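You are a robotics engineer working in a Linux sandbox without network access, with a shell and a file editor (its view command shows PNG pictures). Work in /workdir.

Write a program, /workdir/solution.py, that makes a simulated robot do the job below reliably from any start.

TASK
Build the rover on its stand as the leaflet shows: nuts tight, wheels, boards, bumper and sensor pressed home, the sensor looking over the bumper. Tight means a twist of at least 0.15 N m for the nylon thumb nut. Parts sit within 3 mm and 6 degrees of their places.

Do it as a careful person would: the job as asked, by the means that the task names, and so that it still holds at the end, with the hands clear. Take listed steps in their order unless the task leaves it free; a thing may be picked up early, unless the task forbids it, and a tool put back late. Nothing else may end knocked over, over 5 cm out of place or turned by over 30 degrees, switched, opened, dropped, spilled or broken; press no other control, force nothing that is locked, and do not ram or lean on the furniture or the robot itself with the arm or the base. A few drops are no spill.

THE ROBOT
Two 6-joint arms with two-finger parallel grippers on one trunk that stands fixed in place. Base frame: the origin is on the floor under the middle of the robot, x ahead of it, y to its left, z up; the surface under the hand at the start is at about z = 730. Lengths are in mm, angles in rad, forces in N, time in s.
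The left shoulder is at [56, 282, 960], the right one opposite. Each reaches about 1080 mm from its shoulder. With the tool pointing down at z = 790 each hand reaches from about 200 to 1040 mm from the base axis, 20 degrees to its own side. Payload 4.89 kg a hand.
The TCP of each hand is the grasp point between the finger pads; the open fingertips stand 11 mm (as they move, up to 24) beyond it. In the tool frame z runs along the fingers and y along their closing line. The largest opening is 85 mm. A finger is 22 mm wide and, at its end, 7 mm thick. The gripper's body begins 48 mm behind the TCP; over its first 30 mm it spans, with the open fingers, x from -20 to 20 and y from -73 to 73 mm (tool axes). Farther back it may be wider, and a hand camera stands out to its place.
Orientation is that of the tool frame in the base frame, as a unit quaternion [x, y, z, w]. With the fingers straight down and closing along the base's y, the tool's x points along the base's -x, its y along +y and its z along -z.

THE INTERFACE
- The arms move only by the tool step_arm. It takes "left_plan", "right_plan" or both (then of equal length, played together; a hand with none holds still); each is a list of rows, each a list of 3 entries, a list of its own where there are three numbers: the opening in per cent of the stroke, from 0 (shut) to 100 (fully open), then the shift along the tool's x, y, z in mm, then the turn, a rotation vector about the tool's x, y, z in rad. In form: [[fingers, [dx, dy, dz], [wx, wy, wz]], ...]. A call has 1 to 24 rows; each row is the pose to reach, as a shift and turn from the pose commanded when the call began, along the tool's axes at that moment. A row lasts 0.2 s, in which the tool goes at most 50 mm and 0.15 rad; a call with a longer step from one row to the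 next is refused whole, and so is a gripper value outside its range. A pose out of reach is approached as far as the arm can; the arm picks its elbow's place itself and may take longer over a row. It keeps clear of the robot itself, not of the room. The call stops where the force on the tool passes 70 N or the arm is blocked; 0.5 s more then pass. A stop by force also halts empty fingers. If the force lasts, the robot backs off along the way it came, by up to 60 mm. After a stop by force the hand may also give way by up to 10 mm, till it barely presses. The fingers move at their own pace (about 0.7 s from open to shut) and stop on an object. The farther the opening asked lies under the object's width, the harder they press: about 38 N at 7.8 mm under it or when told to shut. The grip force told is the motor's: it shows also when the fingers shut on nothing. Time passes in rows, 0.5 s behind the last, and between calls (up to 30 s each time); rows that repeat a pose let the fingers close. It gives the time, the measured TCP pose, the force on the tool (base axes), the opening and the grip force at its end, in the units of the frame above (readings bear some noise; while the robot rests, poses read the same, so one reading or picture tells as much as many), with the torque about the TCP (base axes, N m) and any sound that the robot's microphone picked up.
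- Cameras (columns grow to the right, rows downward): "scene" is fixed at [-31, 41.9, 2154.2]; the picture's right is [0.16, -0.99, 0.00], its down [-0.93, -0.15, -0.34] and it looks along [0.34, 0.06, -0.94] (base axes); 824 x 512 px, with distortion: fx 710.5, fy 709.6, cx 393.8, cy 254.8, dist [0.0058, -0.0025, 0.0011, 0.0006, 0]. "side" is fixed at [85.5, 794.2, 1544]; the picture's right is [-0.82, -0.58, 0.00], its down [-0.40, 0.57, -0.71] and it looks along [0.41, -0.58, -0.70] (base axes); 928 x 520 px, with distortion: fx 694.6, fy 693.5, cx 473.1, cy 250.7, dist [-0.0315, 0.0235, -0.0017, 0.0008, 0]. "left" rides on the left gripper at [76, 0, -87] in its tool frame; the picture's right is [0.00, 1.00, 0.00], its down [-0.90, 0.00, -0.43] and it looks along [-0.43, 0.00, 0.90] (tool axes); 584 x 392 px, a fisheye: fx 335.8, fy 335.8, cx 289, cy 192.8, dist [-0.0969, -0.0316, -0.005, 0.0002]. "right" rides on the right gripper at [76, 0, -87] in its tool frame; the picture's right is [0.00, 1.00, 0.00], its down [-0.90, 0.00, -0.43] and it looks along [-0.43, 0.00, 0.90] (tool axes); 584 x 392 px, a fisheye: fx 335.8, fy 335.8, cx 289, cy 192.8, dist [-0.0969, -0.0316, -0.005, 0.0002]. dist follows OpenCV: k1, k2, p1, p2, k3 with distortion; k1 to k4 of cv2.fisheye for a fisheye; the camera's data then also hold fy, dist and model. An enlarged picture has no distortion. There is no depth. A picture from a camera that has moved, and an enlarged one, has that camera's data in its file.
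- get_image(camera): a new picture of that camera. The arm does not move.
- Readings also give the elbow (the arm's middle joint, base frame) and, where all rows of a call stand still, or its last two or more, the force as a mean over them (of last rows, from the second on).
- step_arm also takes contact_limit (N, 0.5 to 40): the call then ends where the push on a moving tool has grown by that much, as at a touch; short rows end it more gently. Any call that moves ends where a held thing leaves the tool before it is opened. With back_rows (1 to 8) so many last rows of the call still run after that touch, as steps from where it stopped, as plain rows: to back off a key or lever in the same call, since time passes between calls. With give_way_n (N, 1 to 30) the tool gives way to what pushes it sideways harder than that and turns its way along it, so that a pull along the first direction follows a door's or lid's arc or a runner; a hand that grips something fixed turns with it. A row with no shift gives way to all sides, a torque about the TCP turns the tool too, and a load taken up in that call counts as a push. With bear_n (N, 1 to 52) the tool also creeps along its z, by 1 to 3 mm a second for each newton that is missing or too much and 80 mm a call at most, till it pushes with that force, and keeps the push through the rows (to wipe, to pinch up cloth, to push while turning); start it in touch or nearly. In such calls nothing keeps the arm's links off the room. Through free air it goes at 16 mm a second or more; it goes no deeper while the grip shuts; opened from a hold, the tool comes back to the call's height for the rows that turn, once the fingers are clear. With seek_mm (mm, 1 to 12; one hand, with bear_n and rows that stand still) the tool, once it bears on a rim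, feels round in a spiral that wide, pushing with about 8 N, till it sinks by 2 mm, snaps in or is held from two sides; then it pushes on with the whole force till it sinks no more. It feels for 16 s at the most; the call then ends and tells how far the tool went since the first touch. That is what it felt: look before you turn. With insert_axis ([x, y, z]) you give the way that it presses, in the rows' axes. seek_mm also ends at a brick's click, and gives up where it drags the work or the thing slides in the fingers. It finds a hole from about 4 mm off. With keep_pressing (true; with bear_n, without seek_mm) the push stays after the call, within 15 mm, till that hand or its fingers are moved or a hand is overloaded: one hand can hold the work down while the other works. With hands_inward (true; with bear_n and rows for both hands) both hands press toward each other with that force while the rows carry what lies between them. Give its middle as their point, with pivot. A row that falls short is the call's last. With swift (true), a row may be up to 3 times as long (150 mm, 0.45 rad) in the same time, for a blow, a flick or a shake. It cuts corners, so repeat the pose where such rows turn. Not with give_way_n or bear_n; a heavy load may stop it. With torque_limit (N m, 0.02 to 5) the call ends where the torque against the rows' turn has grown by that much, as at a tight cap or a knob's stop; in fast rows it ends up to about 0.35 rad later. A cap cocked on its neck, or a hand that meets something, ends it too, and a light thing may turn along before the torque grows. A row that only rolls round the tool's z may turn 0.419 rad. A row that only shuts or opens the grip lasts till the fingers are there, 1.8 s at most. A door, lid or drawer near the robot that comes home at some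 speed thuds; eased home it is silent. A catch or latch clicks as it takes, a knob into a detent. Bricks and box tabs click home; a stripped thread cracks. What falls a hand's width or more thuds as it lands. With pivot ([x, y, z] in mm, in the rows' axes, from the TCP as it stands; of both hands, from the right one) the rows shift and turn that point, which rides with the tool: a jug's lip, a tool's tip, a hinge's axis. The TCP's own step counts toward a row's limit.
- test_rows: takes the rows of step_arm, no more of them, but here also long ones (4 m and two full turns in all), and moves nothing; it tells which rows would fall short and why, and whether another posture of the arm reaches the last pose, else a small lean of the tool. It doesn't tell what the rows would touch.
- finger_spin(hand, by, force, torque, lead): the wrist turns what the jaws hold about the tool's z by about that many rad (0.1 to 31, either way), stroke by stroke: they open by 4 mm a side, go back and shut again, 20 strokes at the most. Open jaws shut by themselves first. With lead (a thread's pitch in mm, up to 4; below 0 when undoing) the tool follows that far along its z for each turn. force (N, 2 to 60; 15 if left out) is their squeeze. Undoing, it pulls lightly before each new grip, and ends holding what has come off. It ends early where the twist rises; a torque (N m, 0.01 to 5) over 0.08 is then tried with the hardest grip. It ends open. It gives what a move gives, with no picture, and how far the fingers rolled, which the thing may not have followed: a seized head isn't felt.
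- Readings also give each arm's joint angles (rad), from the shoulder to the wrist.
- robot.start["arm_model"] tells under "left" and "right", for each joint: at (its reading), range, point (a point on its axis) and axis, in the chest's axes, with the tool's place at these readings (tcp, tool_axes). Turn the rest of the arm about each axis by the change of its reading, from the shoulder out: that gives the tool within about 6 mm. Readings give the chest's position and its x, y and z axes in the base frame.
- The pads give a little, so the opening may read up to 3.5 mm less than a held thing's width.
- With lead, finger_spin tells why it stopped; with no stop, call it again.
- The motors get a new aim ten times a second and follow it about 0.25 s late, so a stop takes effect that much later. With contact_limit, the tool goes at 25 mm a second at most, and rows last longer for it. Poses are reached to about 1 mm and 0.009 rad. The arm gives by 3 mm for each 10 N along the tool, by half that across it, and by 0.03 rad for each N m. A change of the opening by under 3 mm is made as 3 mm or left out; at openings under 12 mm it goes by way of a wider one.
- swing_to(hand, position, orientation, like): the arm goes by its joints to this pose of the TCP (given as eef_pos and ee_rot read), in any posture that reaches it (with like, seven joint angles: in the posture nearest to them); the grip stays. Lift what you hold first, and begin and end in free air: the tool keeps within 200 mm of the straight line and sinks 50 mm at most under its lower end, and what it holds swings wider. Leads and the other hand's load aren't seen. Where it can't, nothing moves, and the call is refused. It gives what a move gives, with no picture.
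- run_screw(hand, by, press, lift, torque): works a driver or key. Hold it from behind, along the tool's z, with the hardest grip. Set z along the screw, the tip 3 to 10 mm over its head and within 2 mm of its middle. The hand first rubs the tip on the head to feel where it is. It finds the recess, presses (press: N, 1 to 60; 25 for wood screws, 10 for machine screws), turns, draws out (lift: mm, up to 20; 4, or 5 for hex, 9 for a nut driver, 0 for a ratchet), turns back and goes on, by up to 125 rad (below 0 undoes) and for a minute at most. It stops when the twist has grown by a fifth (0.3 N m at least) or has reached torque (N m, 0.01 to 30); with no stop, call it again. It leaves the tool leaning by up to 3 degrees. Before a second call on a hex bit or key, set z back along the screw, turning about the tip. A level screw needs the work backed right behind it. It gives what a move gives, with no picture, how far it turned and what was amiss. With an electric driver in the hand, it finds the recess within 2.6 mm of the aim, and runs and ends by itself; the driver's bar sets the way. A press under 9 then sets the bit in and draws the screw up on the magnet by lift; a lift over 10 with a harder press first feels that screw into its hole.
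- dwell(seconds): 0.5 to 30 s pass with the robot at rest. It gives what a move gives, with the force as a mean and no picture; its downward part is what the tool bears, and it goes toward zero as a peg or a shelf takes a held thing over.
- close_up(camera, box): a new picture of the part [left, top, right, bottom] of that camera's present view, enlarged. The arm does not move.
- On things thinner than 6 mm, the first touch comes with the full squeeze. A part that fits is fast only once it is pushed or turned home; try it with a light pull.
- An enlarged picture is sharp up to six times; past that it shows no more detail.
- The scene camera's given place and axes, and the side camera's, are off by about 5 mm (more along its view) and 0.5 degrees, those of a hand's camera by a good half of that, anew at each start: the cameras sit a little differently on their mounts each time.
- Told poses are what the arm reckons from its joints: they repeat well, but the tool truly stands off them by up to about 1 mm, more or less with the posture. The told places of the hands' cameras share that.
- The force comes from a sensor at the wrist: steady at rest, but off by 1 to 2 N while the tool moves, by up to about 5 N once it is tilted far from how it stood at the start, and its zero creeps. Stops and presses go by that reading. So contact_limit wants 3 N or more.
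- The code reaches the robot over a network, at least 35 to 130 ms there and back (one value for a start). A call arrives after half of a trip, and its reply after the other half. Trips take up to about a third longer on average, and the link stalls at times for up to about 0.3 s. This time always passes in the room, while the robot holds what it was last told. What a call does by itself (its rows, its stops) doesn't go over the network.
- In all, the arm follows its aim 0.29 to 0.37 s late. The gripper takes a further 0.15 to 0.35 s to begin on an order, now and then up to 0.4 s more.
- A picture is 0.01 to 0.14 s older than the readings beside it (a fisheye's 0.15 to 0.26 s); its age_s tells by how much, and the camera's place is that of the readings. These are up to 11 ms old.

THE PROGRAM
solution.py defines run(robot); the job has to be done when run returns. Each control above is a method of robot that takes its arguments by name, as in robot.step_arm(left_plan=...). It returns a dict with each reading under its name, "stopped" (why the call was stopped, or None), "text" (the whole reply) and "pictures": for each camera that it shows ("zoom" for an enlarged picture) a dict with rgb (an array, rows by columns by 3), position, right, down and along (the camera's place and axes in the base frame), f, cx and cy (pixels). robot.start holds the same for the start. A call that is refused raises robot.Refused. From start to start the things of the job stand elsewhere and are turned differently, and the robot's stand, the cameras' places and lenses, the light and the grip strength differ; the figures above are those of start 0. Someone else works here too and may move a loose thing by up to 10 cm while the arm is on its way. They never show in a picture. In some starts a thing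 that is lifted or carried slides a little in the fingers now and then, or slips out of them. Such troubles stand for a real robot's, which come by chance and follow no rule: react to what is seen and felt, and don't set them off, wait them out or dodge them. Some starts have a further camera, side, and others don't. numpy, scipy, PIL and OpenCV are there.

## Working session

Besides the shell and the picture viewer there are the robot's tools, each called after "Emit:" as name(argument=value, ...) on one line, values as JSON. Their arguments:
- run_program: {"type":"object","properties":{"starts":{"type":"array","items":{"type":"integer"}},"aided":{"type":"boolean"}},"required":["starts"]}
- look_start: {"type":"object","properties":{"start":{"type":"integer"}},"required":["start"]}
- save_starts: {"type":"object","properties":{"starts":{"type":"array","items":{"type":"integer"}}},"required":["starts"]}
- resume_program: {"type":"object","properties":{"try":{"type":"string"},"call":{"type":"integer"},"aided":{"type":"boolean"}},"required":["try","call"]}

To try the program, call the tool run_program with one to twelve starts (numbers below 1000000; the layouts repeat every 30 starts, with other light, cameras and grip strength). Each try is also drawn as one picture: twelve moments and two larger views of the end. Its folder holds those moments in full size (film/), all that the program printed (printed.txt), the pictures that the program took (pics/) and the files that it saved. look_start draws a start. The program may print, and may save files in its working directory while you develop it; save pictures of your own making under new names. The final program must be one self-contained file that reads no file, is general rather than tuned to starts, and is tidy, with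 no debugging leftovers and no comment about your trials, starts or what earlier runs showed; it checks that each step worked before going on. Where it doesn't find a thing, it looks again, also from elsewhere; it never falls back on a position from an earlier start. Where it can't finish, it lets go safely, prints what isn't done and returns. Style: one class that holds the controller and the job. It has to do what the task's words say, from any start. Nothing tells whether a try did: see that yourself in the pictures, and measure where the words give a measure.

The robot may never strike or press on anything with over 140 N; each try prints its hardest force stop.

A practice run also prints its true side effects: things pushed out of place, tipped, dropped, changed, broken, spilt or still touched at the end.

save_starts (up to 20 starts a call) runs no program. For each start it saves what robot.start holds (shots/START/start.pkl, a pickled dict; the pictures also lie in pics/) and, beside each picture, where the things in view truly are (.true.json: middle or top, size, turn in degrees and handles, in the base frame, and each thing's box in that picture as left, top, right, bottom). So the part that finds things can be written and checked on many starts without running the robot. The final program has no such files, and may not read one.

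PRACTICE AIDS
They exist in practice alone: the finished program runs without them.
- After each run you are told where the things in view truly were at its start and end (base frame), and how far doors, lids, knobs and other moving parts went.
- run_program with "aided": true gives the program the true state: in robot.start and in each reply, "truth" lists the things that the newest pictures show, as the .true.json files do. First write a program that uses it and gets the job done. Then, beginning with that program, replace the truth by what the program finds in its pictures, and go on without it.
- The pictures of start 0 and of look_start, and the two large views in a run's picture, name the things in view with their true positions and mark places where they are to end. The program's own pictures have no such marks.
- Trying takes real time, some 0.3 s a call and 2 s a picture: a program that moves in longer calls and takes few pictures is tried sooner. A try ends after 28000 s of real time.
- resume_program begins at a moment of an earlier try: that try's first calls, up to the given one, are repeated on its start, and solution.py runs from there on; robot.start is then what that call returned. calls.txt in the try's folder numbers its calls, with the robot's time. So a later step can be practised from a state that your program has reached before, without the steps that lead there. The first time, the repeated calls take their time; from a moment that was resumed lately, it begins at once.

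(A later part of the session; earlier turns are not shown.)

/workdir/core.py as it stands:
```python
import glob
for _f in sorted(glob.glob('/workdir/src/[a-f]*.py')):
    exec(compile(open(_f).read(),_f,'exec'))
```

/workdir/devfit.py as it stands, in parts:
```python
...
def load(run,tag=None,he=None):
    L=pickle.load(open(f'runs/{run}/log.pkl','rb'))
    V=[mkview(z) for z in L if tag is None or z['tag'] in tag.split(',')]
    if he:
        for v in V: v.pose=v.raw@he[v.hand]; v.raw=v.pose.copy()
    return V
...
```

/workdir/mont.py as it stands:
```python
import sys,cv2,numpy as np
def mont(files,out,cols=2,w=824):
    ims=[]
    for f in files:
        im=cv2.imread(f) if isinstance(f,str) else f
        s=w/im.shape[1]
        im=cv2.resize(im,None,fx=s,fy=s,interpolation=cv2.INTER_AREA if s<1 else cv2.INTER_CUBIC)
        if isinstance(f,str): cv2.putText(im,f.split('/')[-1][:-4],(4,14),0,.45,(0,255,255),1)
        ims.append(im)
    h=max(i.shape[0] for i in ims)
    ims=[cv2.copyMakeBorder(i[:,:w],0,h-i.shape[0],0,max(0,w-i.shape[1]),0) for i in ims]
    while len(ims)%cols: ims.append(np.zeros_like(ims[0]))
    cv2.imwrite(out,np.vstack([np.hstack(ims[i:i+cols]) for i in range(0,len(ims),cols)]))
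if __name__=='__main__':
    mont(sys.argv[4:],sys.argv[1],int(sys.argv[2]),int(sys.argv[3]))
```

View /workdir/runs/029_start32/film.png

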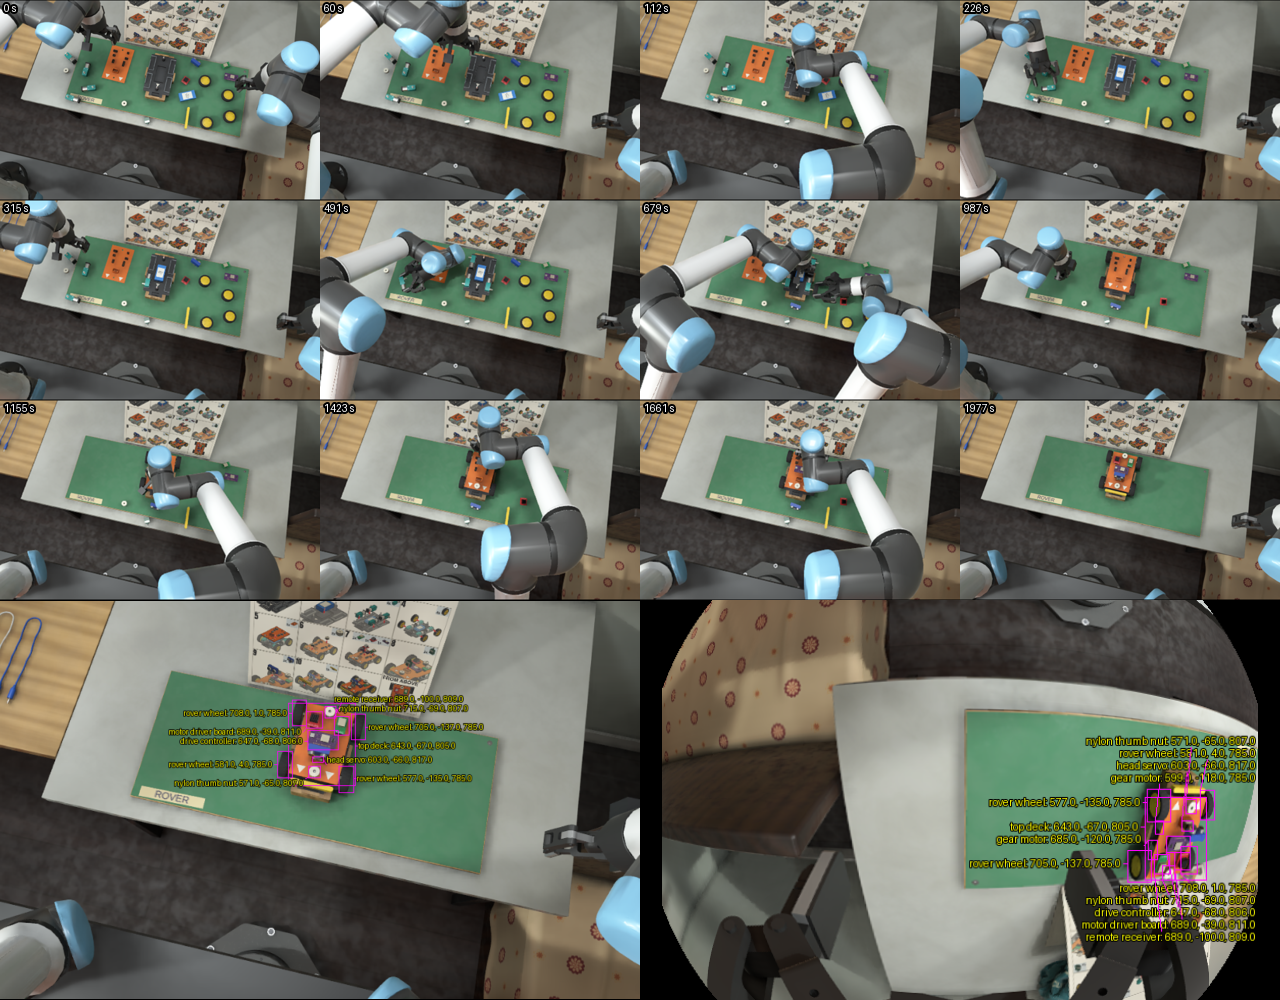

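```bash
cd /workdir; for s in 32 33 34 35; do echo "== $s"; grep -E "TROUBLE|STOP|SHUNT|stand |last |stock|check bumper|poke" runs/029_start$s/trace.txt | cut -c1-170; grep -E "twist" runs/029_start$s/trace.txt | awk '$5>0.2' | cut -c1-100; done; ls runs/029_start32 runs/029_start32/film
```

```text
== 32
[77 129] stock [] [('cha', 0.0)]
[302 619] STOP stopped in row 17 (right hand): the held thing left the tool; the commanded pose is now the measured one [1.26 0.84]
[303 621] TROUBLE the sensor slipped out of the fingers 
[338 696] STOP None [18.01  0.16]
[366 757] STOP None [17.52  0.26]
[398 827] STOP None [15.6   0.26]
[400 835] STOP None [6.79 0.87]
[432 898] STOP None [16.11  0.16]
[489 1014] STOP None [5.29 0.62]
[575 1230] STOP stopped in row 14 (right hand): the torque grew by the amount asked; the commanded pose is now the measured on [ 0.7  30.54]
[590 1251] STOP stopped in row 3 (right hand): the torque grew by the amount asked; the commanded pose is now the measured one [ 0.98 68.88]
[704 1542] STOP stopped in row 5 (right hand): the torque grew by the amount asked; the commanded pose is now the measured one [ 0.56 64.08]
[742 1605] STOP None [5.02 0.67]
[769 1654] STOP stopped in row 8 (right hand): it sank and bears again, or is held from two sides; the commanded pose is now t [6.62 1.46]
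[801 1719] STOP None [5.21 0.6 ]
[842 1792] STOP stopped in row 7 (left hand): the held thing left the tool; the commanded pose is now the measured one [56.17 40.26]
[843 1794] TROUBLE the servo slipped out of the fingers 
[931 1936] check bumper [0.99 0.96 0.98] [-0.28 -0.02  0.01 -0.01 -0.03 -0.02]
[937 1947] poke [ 0.32 -0.38 -1.25 -0.03  0.01  0.17]
[942 1957] STOP None [5.13 0.76]
[950 1971] stand 0.66 [-0.64 -0.53  0.89  0.54 -0.66  0.41]
[950 1971] last wheel 0.67 [-0.27  0.46  0.31  0.02 -0.    0.07]
[950 1971] last wheel 0.67 [-0.11  0.34  0.29 -0.08  0.    0.01]
[950 1971] last wheel 0.55 [-0.    0.49  0.26  0.    0.    0.14]
[950 1971] last wheel 0.61 [-0.41  0.32  0.23 -0.08  0.   -0.1 ]
[950 1971] last deck 0.89 [ 0.   -0.    0.    0.02 -0.07 -0.  ]
[950 1971] last nut 0.87 [-0.46  0.21  0.07 -0.01 -0.02  0.  ]
[950 1971] last nut 0.76 [-0.05  0.3   0.1  -0.02  0.   -0.  ]
[950 1971] last controller 0.86 [ 0.09 -0.02  0.11 -0.01 -0.02 -0.03]
[950 1971] last receiver 0.87 [ 0.09 -0.07  0.13  0.   -0.02  0.02]
[950 1971] last motor driver 0.83 [ 0.11  0.04  0.11  0.01  0.01 -0.  ]
[950 1971] last servo 0.92 [-0.02  0.02 -0.   -0.    0.    0.01]
[950 1971] last sensor 0.88 [-0.02  0.21  0.15 -0.01  0.   -0.17]
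[950 1971] last bumper 0.59 [-0.3  -0.01  0.03  0.01 -0.07  0.04]
[592 1253] twist 0.09 0.21 21.80 39.60 [-1.1, 2.8, 2.5]
[593 1255] twist 0.13 0.22 21.80 40.20 [-0.8, 3.2, 2.2]
[594 1256] twist 0.17 0.26 21.80 40.20 [-2.2, 3.1, 2.3]
[714 1554] twist 0.55 0.22 21.80 40.00 [-0.6, 0.2, -0.2]
== 33
[77 130] stock [] [('cha', 0.0)]
[157 315] STOP None [5.05 0.73]
[269 532] STOP None [17.15  0.32]
[301 605] STOP None [16.72  0.32]
[332 674] STOP None [16.7   0.11]
[334 681] STOP None [8.27 0.94]
[367 747] STOP None [16.62  0.26]
[378 771] STOP stopped in row 4 (left hand): the held thing left the tool; the commanded pose is now the measured one [0.8  0.31]
[379 773] TROUBLE the deck slipped out of the fingers 
[513 1076] STOP stopped in row 4 (left hand): the torque grew by the amount asked; the commanded pose is now the measured one [ 0.94 71.22]
[652 1399] STOP stopped in row 17 (left hand): the torque grew by the amount asked; the commanded pose is now the measured one [ 1.14 23.25]
[736 1543] STOP None [7.28 0.79]
[842 1736] check bumper [0.98 1.   0.99] [ 0.32  0.63  2.3   1.9   0.28 -0.33]
[848 1747] poke [-0.15  0.63 -2.9  -0.13 -0.05 -0.05]
[854 1759] STOP None [5.24 0.25]
[861 1770] stand 0.71 [ 0.14 -1.02  0.43 -0.07  0.09  0.98]
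[861 1770] last wheel 0.64 [ 0.2  -0.36  0.32  0.05 -0.    0.06]
[861 1770] last wheel 0.63 [ 0.11 -0.47  0.23 -0.05  0.    0.04]
[861 1770] last wheel 0.61 [ 0.07 -0.32  0.22 -0.02  0.01 -0.1 ]
[861 1770] last wheel 0.64 [ 0.07 -0.22  0.16 -0.02  0.    0.13]
[861 1770] last deck 0.87 [ 0.02 -0.    0.    0.03 -0.02 -0.  ]
[861 1770] last nut 0.74 [-0.07 -0.38  0.09  0.02  0.   -0.  ]
[861 1770] last nut 0.87 [-0.03 -0.18 -0.04  0.01 -0.01  0.  ]
[861 1770] last controller 0.83 [ 0.05 -0.1   0.07  0.   -0.04  0.01]
[861 1770] last receiver 0.83 [ 0.03 -0.07  0.11  0.01 -0.02  0.06]
[861 1770] last motor driver 0.79 [ 0.05  0.01  0.07  0.02  0.01 -0.  ]
[861 1770] last servo 0.84 [ 0.12 -0.02  0.    0.    0.    0.03]
[861 1770] last sensor 0.86 [ 0.16 -0.03  0.12  0.    0.   -0.2 ]
[861 1770] last bumper 0.69 [ 0.12 -0.    0.03 -0.01  0.12 -0.23]
[533 1101] twist 0.82 0.24 21.90 31.10 [-1.0, -4.4, -0.2]
[661 1410] twist 1.16 0.25 22.40 30.50 [1.0, -3.6, 1.8]
== 34
[77 134] stock [] [('cha', 0.0)]
[293 595] STOP None [17.01  0.26]
[326 670] STOP None [17.13  0.26]
[328 678] STOP None [5.43 0.81]
[358 740] STOP None [17.51  0.36]
[360 747] STOP None [7.2  0.94]
[368 764] TROUBLE the wheel isn't where it was 
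[376 780] TROUBLE the wheel has been moved 
[410 851] STOP None [17.01  0.23]
[532 1156] STOP stopped in row 5 (left hand): the torque grew by the amount asked; the commanded pose is now the measured one [ 0.52 61.13]
[537 1163] STOP stopped in row 4 (left hand): the torque grew by the amount asked; the commanded pose is now the measured one [ 1.17 71.14]
[665 1445] STOP stopped in row 16 (right hand): the torque grew by the amount asked; the commanded pose is now the measured on [ 1.08 30.07]
[702 1504] STOP None [5.01 0.  ]
[725 1548] STOP None [5.3  0.53]
[756 1599] STOP stopped in row 8 (right hand): it sank and bears again, or is held from two sides; the commanded pose is now t [5.63 0.58]
[761 1609] STOP None [5.06 0.49]
[847 1765] check bumper [0.95 1.   0.97] [0.42 0.05 1.67 1.41 0.23 0.3 ]
[853 1776] poke [-0.09 -0.16 -1.46  0.06  0.04 -0.06]
[865 1798] stand 0.73 [ 0.09 -0.1   0.9  -0.08 -0.43 -0.21]
[865 1798] last wheel 0.62 [ 0.13  0.17  0.31  0.07  0.   -0.21]
[865 1798] last wheel 0.65 [ 0.83 -0.27  0.22 -0.06 -0.    0.01]
[865 1798] last wheel 0.52 [-0.01 -0.41  0.22  0.07  0.   -0.27]
[865 1798] last wheel 0.61 [ 0.41 -0.13  0.33 -0.02 -0.   -0.03]
[865 1798] last deck 0.81 [-0.    0.01  0.03 -0.04 -0.1   0.  ]
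[865 1798] last nut 0.76 [ 0.44 -0.14 -0.16  0.01  0.02 -0.  ]
[865 1798] last nut 0.69 [ 0.17 -0.22 -0.09  0.02  0.    0.  ]
[865 1798] last controller 0.67 [ 0.14 -0.06  0.13 -0.    0.    0.02]
[865 1798] last receiver 0.74 [ 0.07  0.09  0.17 -0.   -0.01  0.05]
[865 1798] last motor driver 0.73 [ 0.01  0.15  0.14  0.01  0.   -0.02]
[865 1798] last servo 0.73 [-0.    0.03  0.    0.    0.   -0.06]
[865 1798] last sensor 0.75 [-0.09  0.12  0.15 -0.    0.   -0.08]
[865 1798] last bumper 0.87 [ 0.21 -0.01  0.01  0.    0.13  0.18]
[545 1174] twist 0.34 0.24 22.10 36.70 [-0.7, -3.1, 3.6]
[674 1457] twist 1.10 0.24 22.30 36.80 [1.2, 1.7, 2.5]
== 35
[77 130] stock [] [('cha', 0.0), ('mot', 0.58)]
[302 581] STOP None [17.91  0.26]
[331 650] STOP None [18.    0.11]
[333 658] STOP None [5.03 0.68]
[362 716] STOP None [16.7   0.36]
[394 786] STOP None [18.    0.11]
[521 1088] STOP stopped in row 7 (right hand): the torque grew by the amount asked; the commanded pose is now the measured one [ 0.83 58.97]
[538 1115] STOP None [5.54 0.56]
[552 1136] TROUBLE the left arm was stopped (stopped in row 11 (left hand): the force on the tool changed by as much as was asked; the commanded pose now lies on the row'
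[558 1144] TROUBLE the nut has been moved 
[674 1393] STOP stopped in row 9 (left hand): the torque grew by the amount asked; the commanded pose is now the measured one [ 0.69 49.32]
[719 1462] STOP stopped in row 8 (right hand): it sank and bears again, or is held from two sides; the commanded pose is now t [7.12 0.48]
[745 1509] STOP None [5.12 0.58]
[767 1546] STOP stopped in row 8 (right hand): it sank and bears again, or is held from two sides; the commanded pose is now t [6.23 1.  ]
[805 1617] STOP None [6.18 0.68]
[851 1696] check bumper [0.96 0.98 0.97] [ 0.22  0.82  1.31  1.52  0.26 -0.12]
[857 1706] poke [ 0.37  0.4  -1.67 -0.02  0.35 -0.03]
[869 1728] stand 0.73 [-0.29  0.21  0.65  0.04 -0.57  0.01]
[869 1728] last wheel 0.71 [ 0.15  0.37  0.3   0.08 -0.   -0.04]
[869 1728] last wheel 0.63 [ 0.49  0.73  0.32 -0.01 -0.   -0.13]
[869 1728] last wheel 0.65 [-0.23  0.29  0.23  0.09 -0.   -0.05]
[869 1728] last wheel 0.57 [ 0.2   0.4   0.43 -0.08  0.   -0.19]
[869 1728] last deck 0.87 [ 0.01  0.01  0.01 -0.   -0.04 -0.01]
[869 1728] last nut 0.84 [-0.02  0.32 -0.11 -0.01  0.   -0.  ]
[869 1728] last nut 0.85 [-0.01  0.38  0.04 -0.02 -0.   -0.  ]
[869 1728] last controller 0.79 [ 0.1  -0.08  0.15  0.03 -0.03 -0.19]
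[869 1728] last receiver 0.85 [ 0.03 -0.02  0.15  0.01 -0.01 -0.02]
[869 1728] last motor driver 0.81 [ 0.07  0.07  0.17  0.    0.   -0.  ]
[869 1728] last servo 0.81 [-0.01  0.    0.    0.    0.   -0.05]
[869 1728] last sensor 0.83 [ 0.01  0.    0.13  0.   -0.01 -0.19]
[869 1728] last bumper 0.78 [-0.    0.08  0.03 -0.02  0.02 -0.18]
[533 1103] twist 0.72 0.25 22.10 33.00 [-0.5, 3.1, 0.1]
[691 1414] twist 1.08 0.21 22.10 32.70 [-0.2, 3.2, -0.1]
[693 1417] twist 1.16 0.26 22.10 32.60 [1.1, 2.8, 0.5]
runs/029_start32:
calls.txt
ck
film
film.png
pics
printed.txt
solution.py
trace.txt
views

runs/029_start32/film:
00_0s.png
01_60s.png
02_112s.png
03_226s.png
04_315s.png
05_491s.png
06_679s.png
07_987s.png
08_1155s.png
09_1423s.png
10_1661s.png
11_1977s.png
```

```bash
cd /workdir; cat sv.py; ls v | head -50; grep -n "PLAN battery" -A1 runs/029_start35/trace.txt | cut -c1-150; ls runs/009_start0 runs/009_start0/pics | head -70
```

```text
"""sv.py run call[,call..] [cols] [size]: overlay of the things known at the NEXT view (or same with 's') on stored views"""
import sys,glob,os
exec(open('/workdir/lib.py').read())
from mont import mont
def overlay(v,items,g=1.4,s=1.0,col=(0,255,255)):
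    im=cv2.resize((255*(v.rgb[:,:,::-1]/255.)**(1/g)).astype(np.uint8),None,fx=s,fy=s,interpolation=cv2.INTER_CUBIC)
    for b,p in items:
        i=seen_edges(b,p,v,[(bb,pp) for bb,pp in items if bb is not b or pp is not p])
        for q in project(v,place(p,b.points[i])): cv2.circle(im,tuple(int(x) for x in ((q+.5)*s-.5)*16),int(16*max(1,s*.7)),col,-1,cv2.LINE_AA,4)
    return im
def rundir(r): return sorted(glob.glob(f'/workdir/runs/{r}*'))[0]
if __name__=='__main__':
    d=rundir(sys.argv[1]); files=sorted(glob.glob(d+'/views/*.pkl')); ns=[int(os.path.basename(f)[:4]) for f in files]
    ims=[]; size=int(sys.argv[4]) if len(sys.argv)>4 else 584
    want=[]
    for a in sys.argv[2].split(','):
        mode=a.lstrip('0123456789-'); a=a[:len(a)-len(mode)]
        lo,hi=(map(int,a.split('-')) if '-' in a else (int(a),int(a)))
        want+=[(n,mode) for n in ns if lo<=n<=hi]
    for n,mode in want:
        k=ns.index(n); v=load_view(files[k]); w=v
        if 'n' in mode and k+1<len(files): w=load_view(files[k+1])
        if 'c' in mode: w=Record(things=Unpick(open([f for f in sorted(glob.glob(d+'/ck/*')) if int(f[-8:-4])>=n][0],'rb')).load()['things'],load=None)
        items=[] if 'r' in mode else [(t.part.body,t.pose) for t in w.things]+([(w.load.part.body,v.tool@w.grip)] if w.load and v.load else [])
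        im=overlay(v,items,s=max(1,size/584)); cv2.putText(im,f'{n} {v.why} {v.side}',(4,16),0,.6,(0,0,255),2); ims.append(im)
    mont(ims,'/workdir/v/a.png',min(len(ims),int(sys.argv[3]) if len(sys.argv)>3 else 3),size)
a.png
b.png
m0.png
m1.png
m2.png
m3.png
m4.png
o1
o2
t0.png
t6.png
14:[80 154] PLAN battery right cost 0.33 w 38.00 room 4.00 at [600. -88. 751.] z [ 0.  0. -1.] tip [0.  0.  9.7] spot 4.00 [688.  35. 774.] [ 0.  0. -
15-[83 160] hover battery 0.95 0.98 [-0.55  0.11 -0.   -0.    0.   -0.02]
runs/009_start0:
calls.txt
film
film.png
log.pkl
pics
printed.txt
solution.py

runs/009_start0/pics:
000_left.json
000_left.png
000_right.json
000_right.png
000_scene.json
000_scene.png
000_side.json
000_side.png
011_zoom.json
011_zoom.png
014_zoom.json
014_zoom.png
015_zoom.json
015_zoom.png
016_zoom.json
016_zoom.png
020_zoom.json
020_zoom.png
023_zoom.json
023_zoom.png
024_zoom.json
024_zoom.png
031_zoom.json
031_zoom.png
032_zoom.json
032_zoom.png
033_zoom.json
033_zoom.png
036_zoom.json
036_zoom.png
040_zoom.json
040_zoom.png
041_zoom.json
041_zoom.png
```

```bash
cd /workdir; cat survey0.py | grep -n leaf; cat > t28.py <<'EOF'
import pickle,cv2,numpy as np,glob
from mont import mont
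log=pickle.load(open('/workdir/runs/009_start0/log.pkl','rb'))
print(type(log),len(log)); 
try:
    for e in log:
        print({k:(v if isinstance(v,(str,int)) else type(v).__name__) for k,v in e.items()} if isinstance(e,dict) else [type(x).__name__ if not isinstance(x,str) else x for x in e])
except Exception as x: print(x)
EOF
python3 t28.py | tail -12 | cut -c1-200; ls runs/009_start0/pics/*.png | tail -12; python3 sv.py 029_start35 83r 1 700
```

```text
47:                s.move(h,frame((cx+60,cy+y,1100),turn(EY,-25)@DOWN)); s.snap(h,(cx+240,cy,860),330,'leaf')
{'position': 'ndarray', 'right': 'ndarray', 'down': 'ndarray', 'along': 'ndarray', 'f': 'float', 'cx': 'float', 'cy': 'float', 'age_s': 'float', 'rgb': 'ndarray', 'tag': 'tile', 'hand': 'left', 'pose'
{'position': 'ndarray', 'right': 'ndarray', 'down': 'ndarray', 'along': 'ndarray', 'f': 'float', 'cx': 'float', 'cy': 'float', 'age_s': 'float', 'rgb': 'ndarray', 'tag': 'tile', 'hand': 'left', 'pose'
{'position': 'ndarray', 'right': 'ndarray', 'down': 'ndarray', 'along': 'ndarray', 'f': 'float', 'cx': 'float', 'cy': 'float', 'age_s': 'float', 'rgb': 'ndarray', 'tag': 'chassis', 'hand': 'left', 'po
{'position': 'ndarray', 'right': 'ndarray', 'down': 'ndarray', 'along': 'ndarray', 'f': 'float', 'cx': 'float', 'cy': 'float', 'age_s': 'float', 'rgb': 'ndarray', 'tag': 'leaf', 'hand': 'left', 'pose'
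{'position': 'ndarray', 'right': 'ndarray', 'down': 'ndarray', 'along': 'ndarray', 'f': 'float', 'cx': 'float', 'cy': 'float', 'age_s': 'float', 'rgb': 'ndarray', 'tag': 'tile', 'hand': 'left', 'pose'
{'position': 'ndarray', 'right': 'ndarray', 'down': 'ndarray', 'along': 'ndarray', 'f': 'float', 'cx': 'float', 'cy': 'float', 'age_s': 'float', 'rgb': 'ndarray', 'tag': 'tile', 'hand': 'left', 'pose'
{'position': 'ndarray', 'right': 'ndarray', 'down': 'ndarray', 'along': 'ndarray', 'f': 'float', 'cx': 'float', 'cy': 'float', 'age_s': 'float', 'rgb': 'ndarray', 'tag': 'tile', 'hand': 'right', 'pose
{'position': 'ndarray', 'right': 'ndarray', 'down': 'ndarray', 'along': 'ndarray', 'f': 'float', 'cx': 'float', 'cy': 'float', 'age_s': 'float', 'rgb': 'ndarray', 'tag': 'tile', 'hand': 'right', 'pose
{'position': 'ndarray', 'right': 'ndarray', 'down': 'ndarray', 'along': 'ndarray', 'f': 'float', 'cx': 'float', 'cy': 'float', 'age_s': 'float', 'rgb': 'ndarray', 'tag': 'chassis', 'hand': 'right', 'p
{'position': 'ndarray', 'right': 'ndarray', 'down': 'ndarray', 'along': 'ndarray', 'f': 'float', 'cx': 'float', 'cy': 'float', 'age_s': 'float', 'rgb': 'ndarray', 'tag': 'leaf', 'hand': 'right', 'pose
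{'position': 'ndarray', 'right': 'ndarray', 'down': 'ndarray', 'along': 'ndarray', 'f': 'float', 'cx': 'float', 'cy': 'float', 'age_s': 'float', 'rgb': 'ndarray', 'tag': 'tile', 'hand': 'right', 'pose
{'position': 'ndarray', 'right': 'ndarray', 'down': 'ndarray', 'along': 'ndarray', 'f': 'float', 'cx': 'float', 'cy': 'float', 'age_s': 'float', 'rgb': 'ndarray', 'tag': 'tile', 'hand': 'right', 'pose
runs/009_start0/pics/014_zoom.png
runs/009_start0/pics/015_zoom.png
runs/009_start0/pics/016_zoom.png
runs/009_start0/pics/020_zoom.png
runs/009_start0/pics/023_zoom.png
runs/009_start0/pics/024_zoom.png
runs/009_start0/pics/031_zoom.png
runs/009_start0/pics/032_zoom.png
runs/009_start0/pics/033_zoom.png
runs/009_start0/pics/036_zoom.png
runs/009_start0/pics/040_zoom.png
runs/009_start0/pics/041_zoom.png
```

View /workdir/v/a.png

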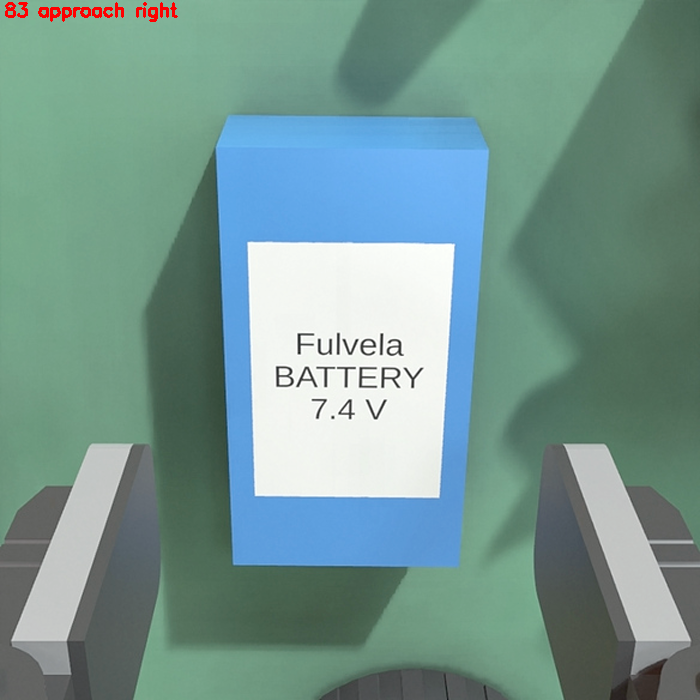

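```bash
cd /workdir; cat > t28.py <<'EOF'
import pickle,cv2,numpy as np,glob
from mont import mont
ims=[]
for s in (0,):
    log=pickle.load(open(f'/workdir/runs/009_start{s}/log.pkl','rb'))
    for e in log:
        if e['tag']=='leaf': ims.append(e['rgb'][:,:,::-1].copy()); print(e['rgb'].shape)
mont(ims,'/workdir/v/a.png',2,800)
EOF
python3 t28.py; grep -l -i leaf x*.py t*.py e*.py | head; ls runs/00[4-8]*/pics | wc -l
```

```text
(584, 584, 3)
(584, 584, 3)
x2.py
t27.py
t28.py
t3.py
t8.py
637
```

View /workdir/v/a.png

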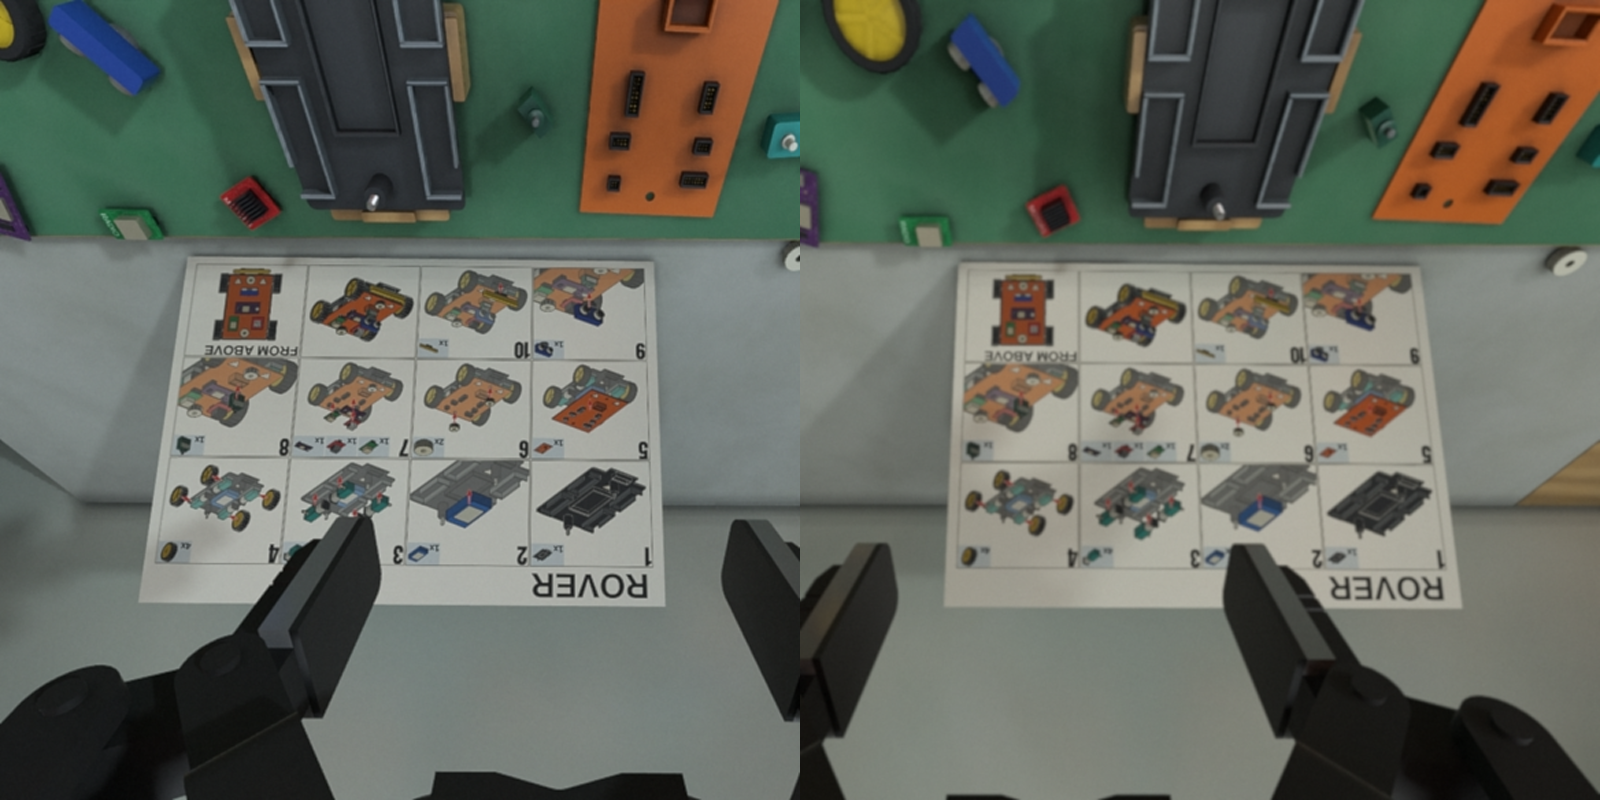

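```bash
cd /workdir; t(){ awk -F'[][ ]' -v a=$2 -v b=$3 '$2>=a && $2<=b' runs/$1/trace.txt | grep -v CHECKP | cut -c1-210; echo; }; t 029_start35 538 600; t 029_start33 368 410; t 029_start32 290 325; t 029_start32 825 890
```

```text
[538 1115] STOP None [5.54 0.56]
[548 1127] reconsider nut [0.77 0.39 0.76 0.76 0.31 0.76 0.77 0.77 0.76] [104.  29. 103. 102.   2. 103. 104. 105. 103.] [-0.25 -0.05  0.    0.   -0.   -3.61] tilt 0.00
[548 1127] PLAN nut left cost 0.40 w 22.60 room 4.00 at [474. 326. 737.] z [ 0. -0. -1.] tip [0.  0.  2.5] spot 4.00 [619.  36. 799.] [-0.  0. -1.]
[551 1133] hover nut 0.73 0.80 [-0.04  0.04 -0.    0.    0.    0.  ]
[552 1136] TROUBLE the left arm was stopped (stopped in row 11 (left hand): the force on the tool changed by as much as was asked; the commanded pose now lies on the row's line, as far along as the tool got) 
[558 1144] gone nut 0.07
[558 1144] found nut 0.81 [470.57 295.29 737.27] up [0. 0. 1.]
[558 1144] TROUBLE the nut has been moved 
[569 1158] reconsider nut [0.84 0.32 0.83 0.84 0.84 0.32] [120.   5. 118. 119. 119.   2.] [-0.03 -0.22  0.   -0.    0.   -0.05] tilt 0.00
[569 1158] PLAN nut left cost 0.37 w 22.60 room 4.00 at [471. 295. 737.] z [-0. -0. -1.] tip [0.  0.  2.5] spot 4.00 [619.  36. 799.] [-0.  0. -1.]
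[573 1168] hover nut 0.79 0.81 [ 0.02 -0.08 -0.    0.    0.    0.  ]
[575 1173] gripped 22.70 22.60 32.90 [0.4, 0.0, -0.8]
[579 1179] load 0.91 0 2 [0.25 0.24 0.09 0.   0.02 0.  ]
[579 1179] rover 0.92 [-0.44 -0.05 -0.36 -0.01 -0.01 -0.15]
[579 1179] off [ -1.96   0.21 -27.84  -0.1    0.18  -0.41]
[582 1182] load 0.93 0 2 [-0.22  0.22  0.06  0.    0.02  0.  ]
[582 1182] rover 0.93 [-0.3  -0.05  0.1  -0.01 -0.01 -0.02]
[582 1182] off [  0.21   0.45 -14.2   -0.18  -0.28   0.03]
[584 1186] in 6.50 [-0.29 -0.15 -6.5  -0.12  0.3   0.03] [-0.4 -0.2 -0.4]
[585 1188] pressed 8  -0.00 [-2.3  1.   8.2]
[592 1202] rover 0.86 [ 0.06  0.55  0.11 -0.01 -0.    0.33]
[592 1202] nut [0.14 0.69 0.76 0.76 0.76] [-2.14  6.34  6.7   6.74  6.76]

[372 759] PLAN deck left cost 0.00 w 17.40 room 4.00 at [659. 192. 749.] z [ 0. -0. -1.] tip [40.  -0.   1.5] spot 4.00 [642. -14. 801.] [-0. -0. -1.]
[375 765] hover deck 0.92 0.95 [-0.03 -0.08 -0.    0.    0.    0.01]
[377 769] gripped 17.20 17.40 31.10 [-1.0, -1.1, 0.3]
[378 771] STOP stopped in row 4 (left hand): the held thing left the tool; the commanded pose is now the measured one [0.8  0.31]
[379 773] TROUBLE the deck slipped out of the fingers 
[385 781] found deck 0.87 [658.45 191.36 749.22] up [-0. -0.  1.]
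[394 794] reconsider deck [0.78 0.69 0.45 0.2  0.09 0.26 0.24 0.13 0.26] [1300.   94.  413. -122. -633. -233.  -88. -739. -258.] [-0.37  0.12  0.   -0.   -0.    0.06] tilt 0.00
[394 794] PLAN deck left cost 0.00 w 17.40 room 4.00 at [658. 191. 749.] z [ 0. -0. -1.] tip [40.  -0.   1.5] spot 4.00 [642. -14. 801.] [-0. -0. -1.]
[397 803] hover deck 0.78 0.84 [ 0.12  0.19 -0.   -0.   -0.   -0.02]
[399 808] gripped 17.20 17.40 30.90 [-0.8, -0.9, 0.4]
[404 814] load 0.81 0 2 [-0.08  0.67  0.09  0.06  0.03 -0.01]
[404 814] rover 0.73 [ 0.75  0.36 -0.49 -0.   -0.   -0.39]
[404 814] off [  0.67   0.69 -31.82  -0.14   0.01  -0.17]
[407 820] load 0.83 0 2 [ 0.24 -0.13 -0.24  0.05 -0.02  0.03]
[407 820] rover 0.73 [-0.09  0.23  0.07 -0.01 -0.   -0.1 ]
[407 820] off [ -0.1    0.23 -16.83  -0.13  -0.04  -0.25]
[409 827] in -0.87 [-0.2  -0.07  0.87  0.28  0.04 -0.25] [0.4 0.1 0.6]
[410 829] pressed 8  0.10 [-0.4  0.8  6.4]

[293 595] PLAN sensor right cost 0.03 w 20.50 room 4.00 at [ 738. -212.  756.] z [ 0.  0. -1.] tip [ 0.25 -0.    6.  ] shift 4.00 [476. -68. 741.] [-0. -0. -1.]
[296 603] hover sensor 0.74 0.93 [ 0.23  0.27  0.   -0.    0.   -0.04]
[298 608] gripped 20.70 20.50 39.60 [0.2, -0.8, 0.6]
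[302 619] STOP stopped in row 17 (right hand): the held thing left the tool; the commanded pose is now the measured one [1.26 0.84]
[303 621] TROUBLE the sensor slipped out of the fingers 
[309 629] found sensor 0.67 [489.33 -75.22 756.47] up [-0. -0.  1.]
[312 638] PLAN wheel right cost 1.54 w 54.80 room 4.00 at [ 660. -269.  751.] z [-0.28  0.42 -0.87] tip [1.8  0.   6.59] spot 4.00 [ 575. -123.  785.] [-0.13  0.87 -0.48]
[315 646] hover wheel 0.60 0.83 [ 0.46 -0.79 -0.   -0.   -0.   -0.  ]
[317 651] gripped 55.10 54.80 39.20 [-0.5, -0.2, 0.1]
[323 669] holding [-0.07  0.17  1.01 -0.08  0.09  0.24] [-9.1, 6.5, 35.6]
[325 670] load 0.83 0 2 [-0.88 -0.33 -0.01  0.06  0.2  -0.03]
[325 670] rover 0.77 [ 0.06 -1.51 -0.34  0.   -0.01  0.05]
[325 670] host 0.97 [ 0.13 -0.28  0.01  0.05 -0.12  0.15]
[325 670] off [ 1.13 28.08 -0.1  -0.24  0.19  0.3 ]

[834 1776] reconsider servo [0.75 0.35 0.64 0.64 0.75 0.64 0.75 0.64] [151. -31. 113. 113. 151. 113. 151. 113.] [ 0.89  0.32 -1.17 -0.2   0.09 -0.49] tilt 0.00
[834 1776] PLAN servo left cost 0.29 w 12.00 room 4.00 at [637. 137. 759.] z [ 0.  0. -1.] tip [-0.   0.  15.5] spot 4.00 [603. -67. 800.] [-0.  0. -1.]
[837 1782] hover servo 0.75 0.89 [ 0.1   0.04  0.   -0.   -0.   -0.02]
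[839 1787] gripped 11.80 12.00 40.40 [0.0, 0.0, -0.5]
[842 1792] STOP stopped in row 7 (left hand): the held thing left the tool; the commanded pose is now the measured one [56.17 40.26]
[843 1794] TROUBLE the servo slipped out of the fingers 
[849 1800] found servo 0.51 [633.06 110.15 758.82] up [ 0. -0.  1.]
[858 1813] reconsider servo [0.68 0.33 0.55 0.25 0.69 0.53 0.68 0.31 0.34] [138. -30.  92. -12. 140.  83. 138.   2.   9.] [-0.29  0.06  0.   -0.   -0.    0.6 ] tilt 0.00
[858 1813] PLAN servo left cost 0.29 w 12.00 room 4.00 at [633. 110. 759.] z [ 0. -0. -1.] tip [-0.   0.  15.5] spot 4.00 [603. -67. 800.] [-0.  0. -1.]
[861 1819] hover servo 0.72 0.90 [ 0.08  0.05  0.    0.   -0.   -0.3 ]
[863 1824] gripped 11.80 12.00 39.80 [-0.2, 0.6, -0.3]
[868 1832] load 0.86 1 2 [-1.9   0.61  2.48  0.15 -0.34 -0.06]
[868 1832] rover 0.94 [-0.2   0.72 -0.43 -0.   -0.01  0.23]
[868 1832] off [  0.69  -1.35 -31.14  -0.17   0.29   0.38]
[871 1835] load 0.91 0 2 [-0.21 -0.26 -0.01  0.01  0.01 -0.04]
[871 1835] rover 0.92 [ 0.13  0.17  0.02 -0.   -0.    0.  ]
[871 1835] off [  0.17   0.31 -17.94  -0.01  -0.2   -0.14]
[873 1840] in 0.14 [ 0.17  0.31 -0.14 -0.25  0.21 -0.14] [-0.9  1.   4. ]
[874 1843] pressed 8  -0.00 [-2.2  0.8  8.4]
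[879 1848] rover 0.90 [ 0.09 -0.04 -0.14 -0.   -0.    0.05]
[879 1848] check servo [0.99 0.92 0.92] [ 0.15 -0.08 -0.01  0.01  0.01  0.02]
[889 1866] reconsider sensor [0.61 0.27 0.13 0.37 0.36 0.41 0.61 0.14 0.39] [150. -15. -72.  21.  26.  45. 149. -60.  39.] [ 0.62  0.01 -0.   -0.   -0.   -0.13] tilt 0.00
[889 1866] PLAN sensor right cost 0.03 w 20.50 room 4.00 at [490. -75. 756.] z [ 0. -0. -1.] tip [ 0.25 -0.   12.  ] spot 4.00 [603. -66. 827.] [-0.  0. -1.]
```

```bash
cd /workdir; cat src/d_find.py; python3 build.py final; awk 'length>120 {print FNR": "length}' solution.py | tr '\n' ' '; python3 -m pyflakes solution.py 2>&1 | head; python3 -m pycodestyle --version
```

```text
# ---------------------------------------------------------------- finding parts in pictures

# Each paint's colour in light that shows the mat as listed, and how much glare it may take on.
PAINTS = {"mat": (66, 104, 82, 0), "grey": (120, 121, 122, 20), "white": (185, 183, 178, 20),
          "steel": (140, 138, 136, 90), "slate": (48, 49, 53, 30), "black": (24, 24, 25, 45), "hole": (50, 52, 44, 45),
          "beige": (146, 137, 122, 60), "wood": (140, 108, 74, 30), "orange": (175, 85, 36, 45),
          "yellow": (172, 145, 30, 60), "red": (135, 20, 25, 60), "purple": (62, 36, 80, 60),
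          "blue": (42, 100, 178, 70), "navy": (27, 52, 132, 70), "teal": (30, 112, 115, 60),
          "green": (22, 85, 46, 60), "moss": (22, 52, 40, 70), "ivory": (185, 183, 178, 20)}
PAINT_INDEX = {name: i for i, name in enumerate(list(PAINTS) + ["any"])}
SHADES, BRIGHTEST = 40, 300.0


def paint_table():
    """For every colour that a pixel can have, how well it goes with each paint (0 to 1)."""
    def features(rgb):
        logs = np.log(rgb + 5)
        return np.stack([logs[..., 0] - logs[..., 1], logs[..., 2] - logs[..., 1], logs.mean(-1)], -1)

    levels = ((np.arange(SHADES) + 0.5) / SHADES) ** 2 * BRIGHTEST
    colours = np.stack(np.meshgrid(levels, levels, levels, indexing="ij"), -1).reshape(-1, 3)
    pixels = features(colours).astype(np.float32)
    hue = 0.04 + 1.5 / (colours.mean(1, keepdims=True) + 5)
    spread = np.c_[hue, hue, np.full_like(hue, 0.2)].astype(np.float32)
    odds = np.zeros((len(colours), len(PAINT_INDEX)), np.float32)
    for i, (*rgb, gloss) in enumerate(PAINTS.values()):
        glares = np.linspace(0, 1, 7) ** 2 * gloss
        for light, glare in itertools.product((0.3, 0.45, 0.65, 0.9, 1.2, 1.5), glares):
            miss = np.sum(((pixels - features(light * np.array(rgb) + glare).astype(np.float32)) / spread) ** 2, 1)
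            odds[:, i] += (1 + miss / 5) ** -4
    odds[:, -1] = best = odds.max(1)
    return odds / (odds + 0.15 * best[:, None] + 1e-3)


def shade_of(view):
    """The picture as indices into the paint table."""
    steps = np.minimum(np.sqrt(view.smooth * view.gain / BRIGHTEST) * SHADES, SHADES - 1).astype(np.int32)
    return (steps[..., 0] * SHADES + steps[..., 1]) * SHADES + steps[..., 2]


def mat_pixels(view):
    red, green, blue = np.moveaxis(view.smooth + 3, 2, 0)
    return (green > 1.25 * red) & (green > 1.1 * blue)


def ray(view, pixels):
    directions = np.concatenate([(pixels - view.centre) / view.f, np.ones_like(pixels[..., :1])], -1)
    return directions @ view.pose[:3, :3].T


def on_level(view, pixels, z):
    """Where the pixels' rays reach this height."""
    directions = ray(view, np.asarray(pixels, float))
    reach = (z - view.pose[2, 3]) / np.minimum(directions[..., 2], -0.05)
    return view.pose[:3, 3] + directions * reach[..., None]


def reduced(view, centre, half, grain):
    """A square of the picture, `half` mm to each side of a point, at about `grain` mm a pixel."""
    middle = project(view, centre)
    shrink = view.f / place(inverse(view.pose), centre)[2] * grain
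    size = int(2 * half / grain)
    corner = middle - shrink * size / 2
    source = cv2.GaussianBlur(view.smooth, (0, 0), 0.45 * shrink) if shrink > 1.5 else view.smooth
    smooth = cv2.warpAffine(source, np.array([[shrink, 0, corner[0]], [0, shrink, corner[1]]]), (size, size),
                            flags=cv2.INTER_LINEAR | cv2.WARP_INVERSE_MAP, borderMode=cv2.BORDER_REPLICATE)
    return Record(pose=view.pose, f=view.f / shrink, centre=(view.centre - corner) / shrink, smooth=smooth,
                  gain=view.gain)


def slopes(view):
    """The picture's structure tensor (xx, xy, yy), from relative changes of brightness and tint."""
    logs = np.log(view.smooth + 20)
    logs = 1.5 * logs - 0.9 * logs.mean(2, keepdims=True)
    dx, dy = cv2.Sobel(logs, -1, 1, 0) / 4, cv2.Sobel(logs, -1, 0, 1) / 4
    return np.sum(dx * dx, 2), np.sum(dx * dy, 2), np.sum(dy * dy, 2)


def edge_planes(view):
    """For eight directions, how clear an edge runs that way at or next to each pixel."""
    xx, xy, yy = slopes(view)
    strength = np.hypot(xx - yy, 2 * xy)
    way = np.arctan2(2 * xy, xx - yy)
    clear = strength / (strength + 0.1 ** 2)
    planes = np.dstack([clear * np.maximum(0, -np.cos(way - k * np.pi / 4)) ** 2 for k in range(8)])
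    return 0.6 * cv2.dilate(planes, np.ones((3, 3))) + 0.4 * cv2.dilate(planes, np.ones((5, 5)))


def aspect(part, direction):
    """Sample points on the edges and faces that a kind of part shows toward a direction of its own frame."""
    key = tuple(np.round(4 * direction).astype(int))
    if key not in part.aspects:
        body, toward = part.body, unit(key)
        eye = body.middle + 400 * toward
        index = facing_edges(body, eye, np.arange(len(body.points)))
        length = np.cumsum(boldness(body, eye, index))
        index = index[np.searchsorted(length, (np.arange(80) + 0.5) / 80 * length[-1])]
        grid = np.linspace(-body.radius, body.radius, 40)
        aims = body.middle + np.array(list(itertools.product(grid, grid, [0]))) @ aligning(EZ, toward).T
        reach, owner = cast(body, eye, aims)
        hit = np.flatnonzero(np.isfinite(reach))
        hit = hit[np.linspace(0, len(hit) - 1, 80).astype(int)]
        faces, colours = eye + (aims[hit] - eye) * reach[hit, None], body.colours[owner[hit]]
        keyed = colours == body.colours[0]
        part.aspects[key] = (body.points[index], body.tangents[index], faces,
                             np.array([PAINT_INDEX[c] for c in colours]), faces[keyed if keyed.any() else ...].mean(0))
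    return part.aspects[key]


def search(part, view, spot, attitudes, keep=4):
    """The likeliest poses of a part whose main colour shows around a spot on the ground."""
    grain = max(0.7, part.body.radius / 42)
    small = reduced(view, spot, 1.7 * part.body.radius + 20, grain)
    planes, shades = edge_planes(small), shade_of(small)
    eye = view.pose[:3, 3]
    toward = unit(eye - spot)
    edges, tangents, faces, paints, anchors = map(np.array, zip(*[aspect(part, toward @ axes) for axes in attitudes]))
    hull = part.body.hull @ attitudes[:, 2].T
    anchors = np.einsum("hij,hj->hi", attitudes, anchors)
    origins = spot + toward * ((anchors[:, 2] - hull.min(0)) / toward[2])[:, None] - anchors

    def pixels(points):
        return project(small, points @ attitudes.transpose(0, 2, 1) + origins[:, None])

    size, steps = len(shades), np.arange(-12, 13, 3)
    shifts = np.array(list(itertools.product(steps, steps)))
    at_edges = pixels(edges)
    along = pixels(edges + tangents) - at_edges
    way = np.round(np.arctan2(along[..., 1], along[..., 0]) * 8 / np.pi).astype(int) % 8
    at_edges, at_faces = (np.clip(np.round(p), 12, size - 13).astype(np.int32) @ [1, size]
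                          for p in (at_edges, pixels(faces)))
    scores = np.array([planes.reshape(-1, 8)[at_edges + shift, way].mean(1)
                       * PAINT_FIT[shades.ravel()[at_faces + shift], paints].mean(1) for shift in shifts @ [1, size]])
    best, poses = scores.max(0), []
    while len(poses) < keep and best.max() > max(0.15, 0.75 * scores.max()):
        h = best.argmax()
        shift = shifts[scores[:, h].argmax()]
        anchor = origins[h] + anchors[h]
        poses.append(frame(on_level(small, project(small, anchor) + shift, anchor[2]) - anchors[h], attitudes[h]))
        likeness = np.max([np.sum(attitudes * (attitudes[h] @ same[:3, :3]), (1, 2)) for same in part.turns], 0)
        best[likeness > 1 + 2 * np.cos(np.radians(22))] = 0
    return poses


def paint_share(part, pose, views, others=()):
    """How well the pictures' colours go with the part's faces (0 to 1)."""
    fits = []
    for view in views:
        toward = unit(place(inverse(pose), view.pose[:3, 3]) - part.body.middle)
        _, _, faces, paints, _ = aspect(part, toward)
        points = place(pose, faces)
        shown = in_view(view, points) & ~hidden(view, points, list(others) + view.own)
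        columns, rows = np.round(project(view, points[shown])).astype(int).T
        fits.extend(PAINT_FIT[view.shades[rows, columns], paints[shown]])
    return np.mean(fits) if len(fits) > 10 else 0.0


def match(part, pose, views, others=()):
    """How well the pictures bear out a part at this pose (0 to 1)."""
    return edge_share(part.body, pose, views, others) * paint_share(part, pose, views, others)


def covered(view, bodies, paint=None):
    """A mask of the pixels that the bodies, given with their poses, take up; or only their prisms of one paint."""
    mask = np.zeros(view.shades.shape, np.uint8)
    for body, pose in bodies:
        for colour, rings in body.prisms:
            corners = place(pose, rings.reshape(-1, 3))
            if paint in (None, colour) and place(inverse(view.pose), corners)[:, 2].min() > 10:
                cv2.fillConvexPoly(mask, cv2.convexHull(np.round(project(view, corners)).astype(np.int32)), 1)
    return cv2.dilate(mask, np.ones((9, 9))) > 0


def seeds(part, view, allowed, per_mm):
    """Pixels around which a part may show: patches of its colour or, for the faint ones, of corners."""
    colour, rings = part.body.prisms[0]
    size = np.linalg.norm(rings - rings.mean((0, 1)), axis=2).max() * per_mm / 2
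    fitting = PAINT_FIT[view.shades, PAINT_INDEX[colour]]

    def halved(image):
        return cv2.resize(image.astype(np.float32), None, fx=0.5, fy=0.5, interpolation=cv2.INTER_AREA)

    def gathered(image):
        return cv2.GaussianBlur(image, (0, 0), 0.55 * size)

    if part in (NUT, SERVO, RECEIVER):
        xx, xy, yy = slopes(view)
        weight = allowed * (xx + yy > 0.05 ** 2) / (np.sqrt(xx + yy) + 0.1) ** 2
        xx, xy, yy = (gathered(halved(weight * term)) for term in (xx, xy, yy))
        patch, response = None, 5 * (xx + yy - np.hypot(xx - yy, 2 * xy)) * gathered(halved(fitting))
    else:
        patch = halved(binary_fill_holes(allowed & (fitting > 0.75)))
        response = gathered(patch)
    found = []
    while len(found) < part.count + 3 and response.max() > 0.08:
        peak = np.array(cv2.minMaxLoc(response)[3], float)
        cv2.circle(response, np.int32(peak), int(1.7 * size), 0, -1)
        if patch is not None:
            pixels = np.argwhere(patch > 0.5)[:, ::-1]
            for _ in range(5):
                near = np.linalg.norm(pixels - peak, axis=1) < 1.2 * size
                peak = pixels[near].mean(0) if near.any() else peak
        if all(np.linalg.norm(2 * peak - other) > size for other in found):
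            found.append(2 * peak + 0.5)
    return found


def sphere(count):
    """Directions spread evenly all round."""
    z = 1 - (2 * np.arange(count) + 1) / count
    a = np.arange(count) * np.pi * (3 - np.sqrt(5))
    return np.c_[np.sqrt(1 - z * z) * np.cos(a), np.sqrt(1 - z * z) * np.sin(a), z]


def levelled(part, pose):
    """The pose turned about the part's middle into its nearest way of resting, and by how many degrees."""
    up = pose[2, :3]
    ups = [rest[2] for rest in part.rests]
    if part.round:
        ups = [EZ, -EZ, unit([up[0] + 1e-9, up[1], 0])]
    lying = pose[:3, :3] @ max(ups, key=lambda u: u @ up)
    pivot = frame(place(pose, part.body.middle))
    return pivot @ frame(axes=aligning(lying, EZ)) @ inverse(pivot) @ pose, angle(lying, EZ)


def lowest(part, pose):
    return place(pose, part.body.hull)[:, 2].min()


def overlap(a, b):
    """Whether two things would take up the same room."""
    if np.linalg.norm(middle_of(a) - middle_of(b)) > a.part.body.radius + b.part.body.radius:
        return False
    for one, other in ((a, b), (b, a)):
        body = one.part.body
        inner = np.vstack([body.middle, (body.hull[::3] + body.middle) / 2])
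        if np.mean(plane_gaps(other.part.body, place(inverse(other.pose) @ one.pose, inner)).min(1) < 0) > 0.15:
            return True
    return not (a.fitted or b.fitted) and np.linalg.norm(middle_of(a) - middle_of(b)) < 12


def middle_of(thing):
    return place(thing.pose, thing.part.body.middle)


PAINT_FIT = paint_table()
2396 lines
813: 123 999: 125 1171: 124 1179: 131 1270: 125 1315: 131 1499: 127 1591: 122 1599: 121 1624: 121 1638: 126 1684: 123 1713: 125 1848: 126 2045: 124 2269: 123 2271: 122 
python3.13: No module named pyflakes
python3.13: No module named pycodestyle
```

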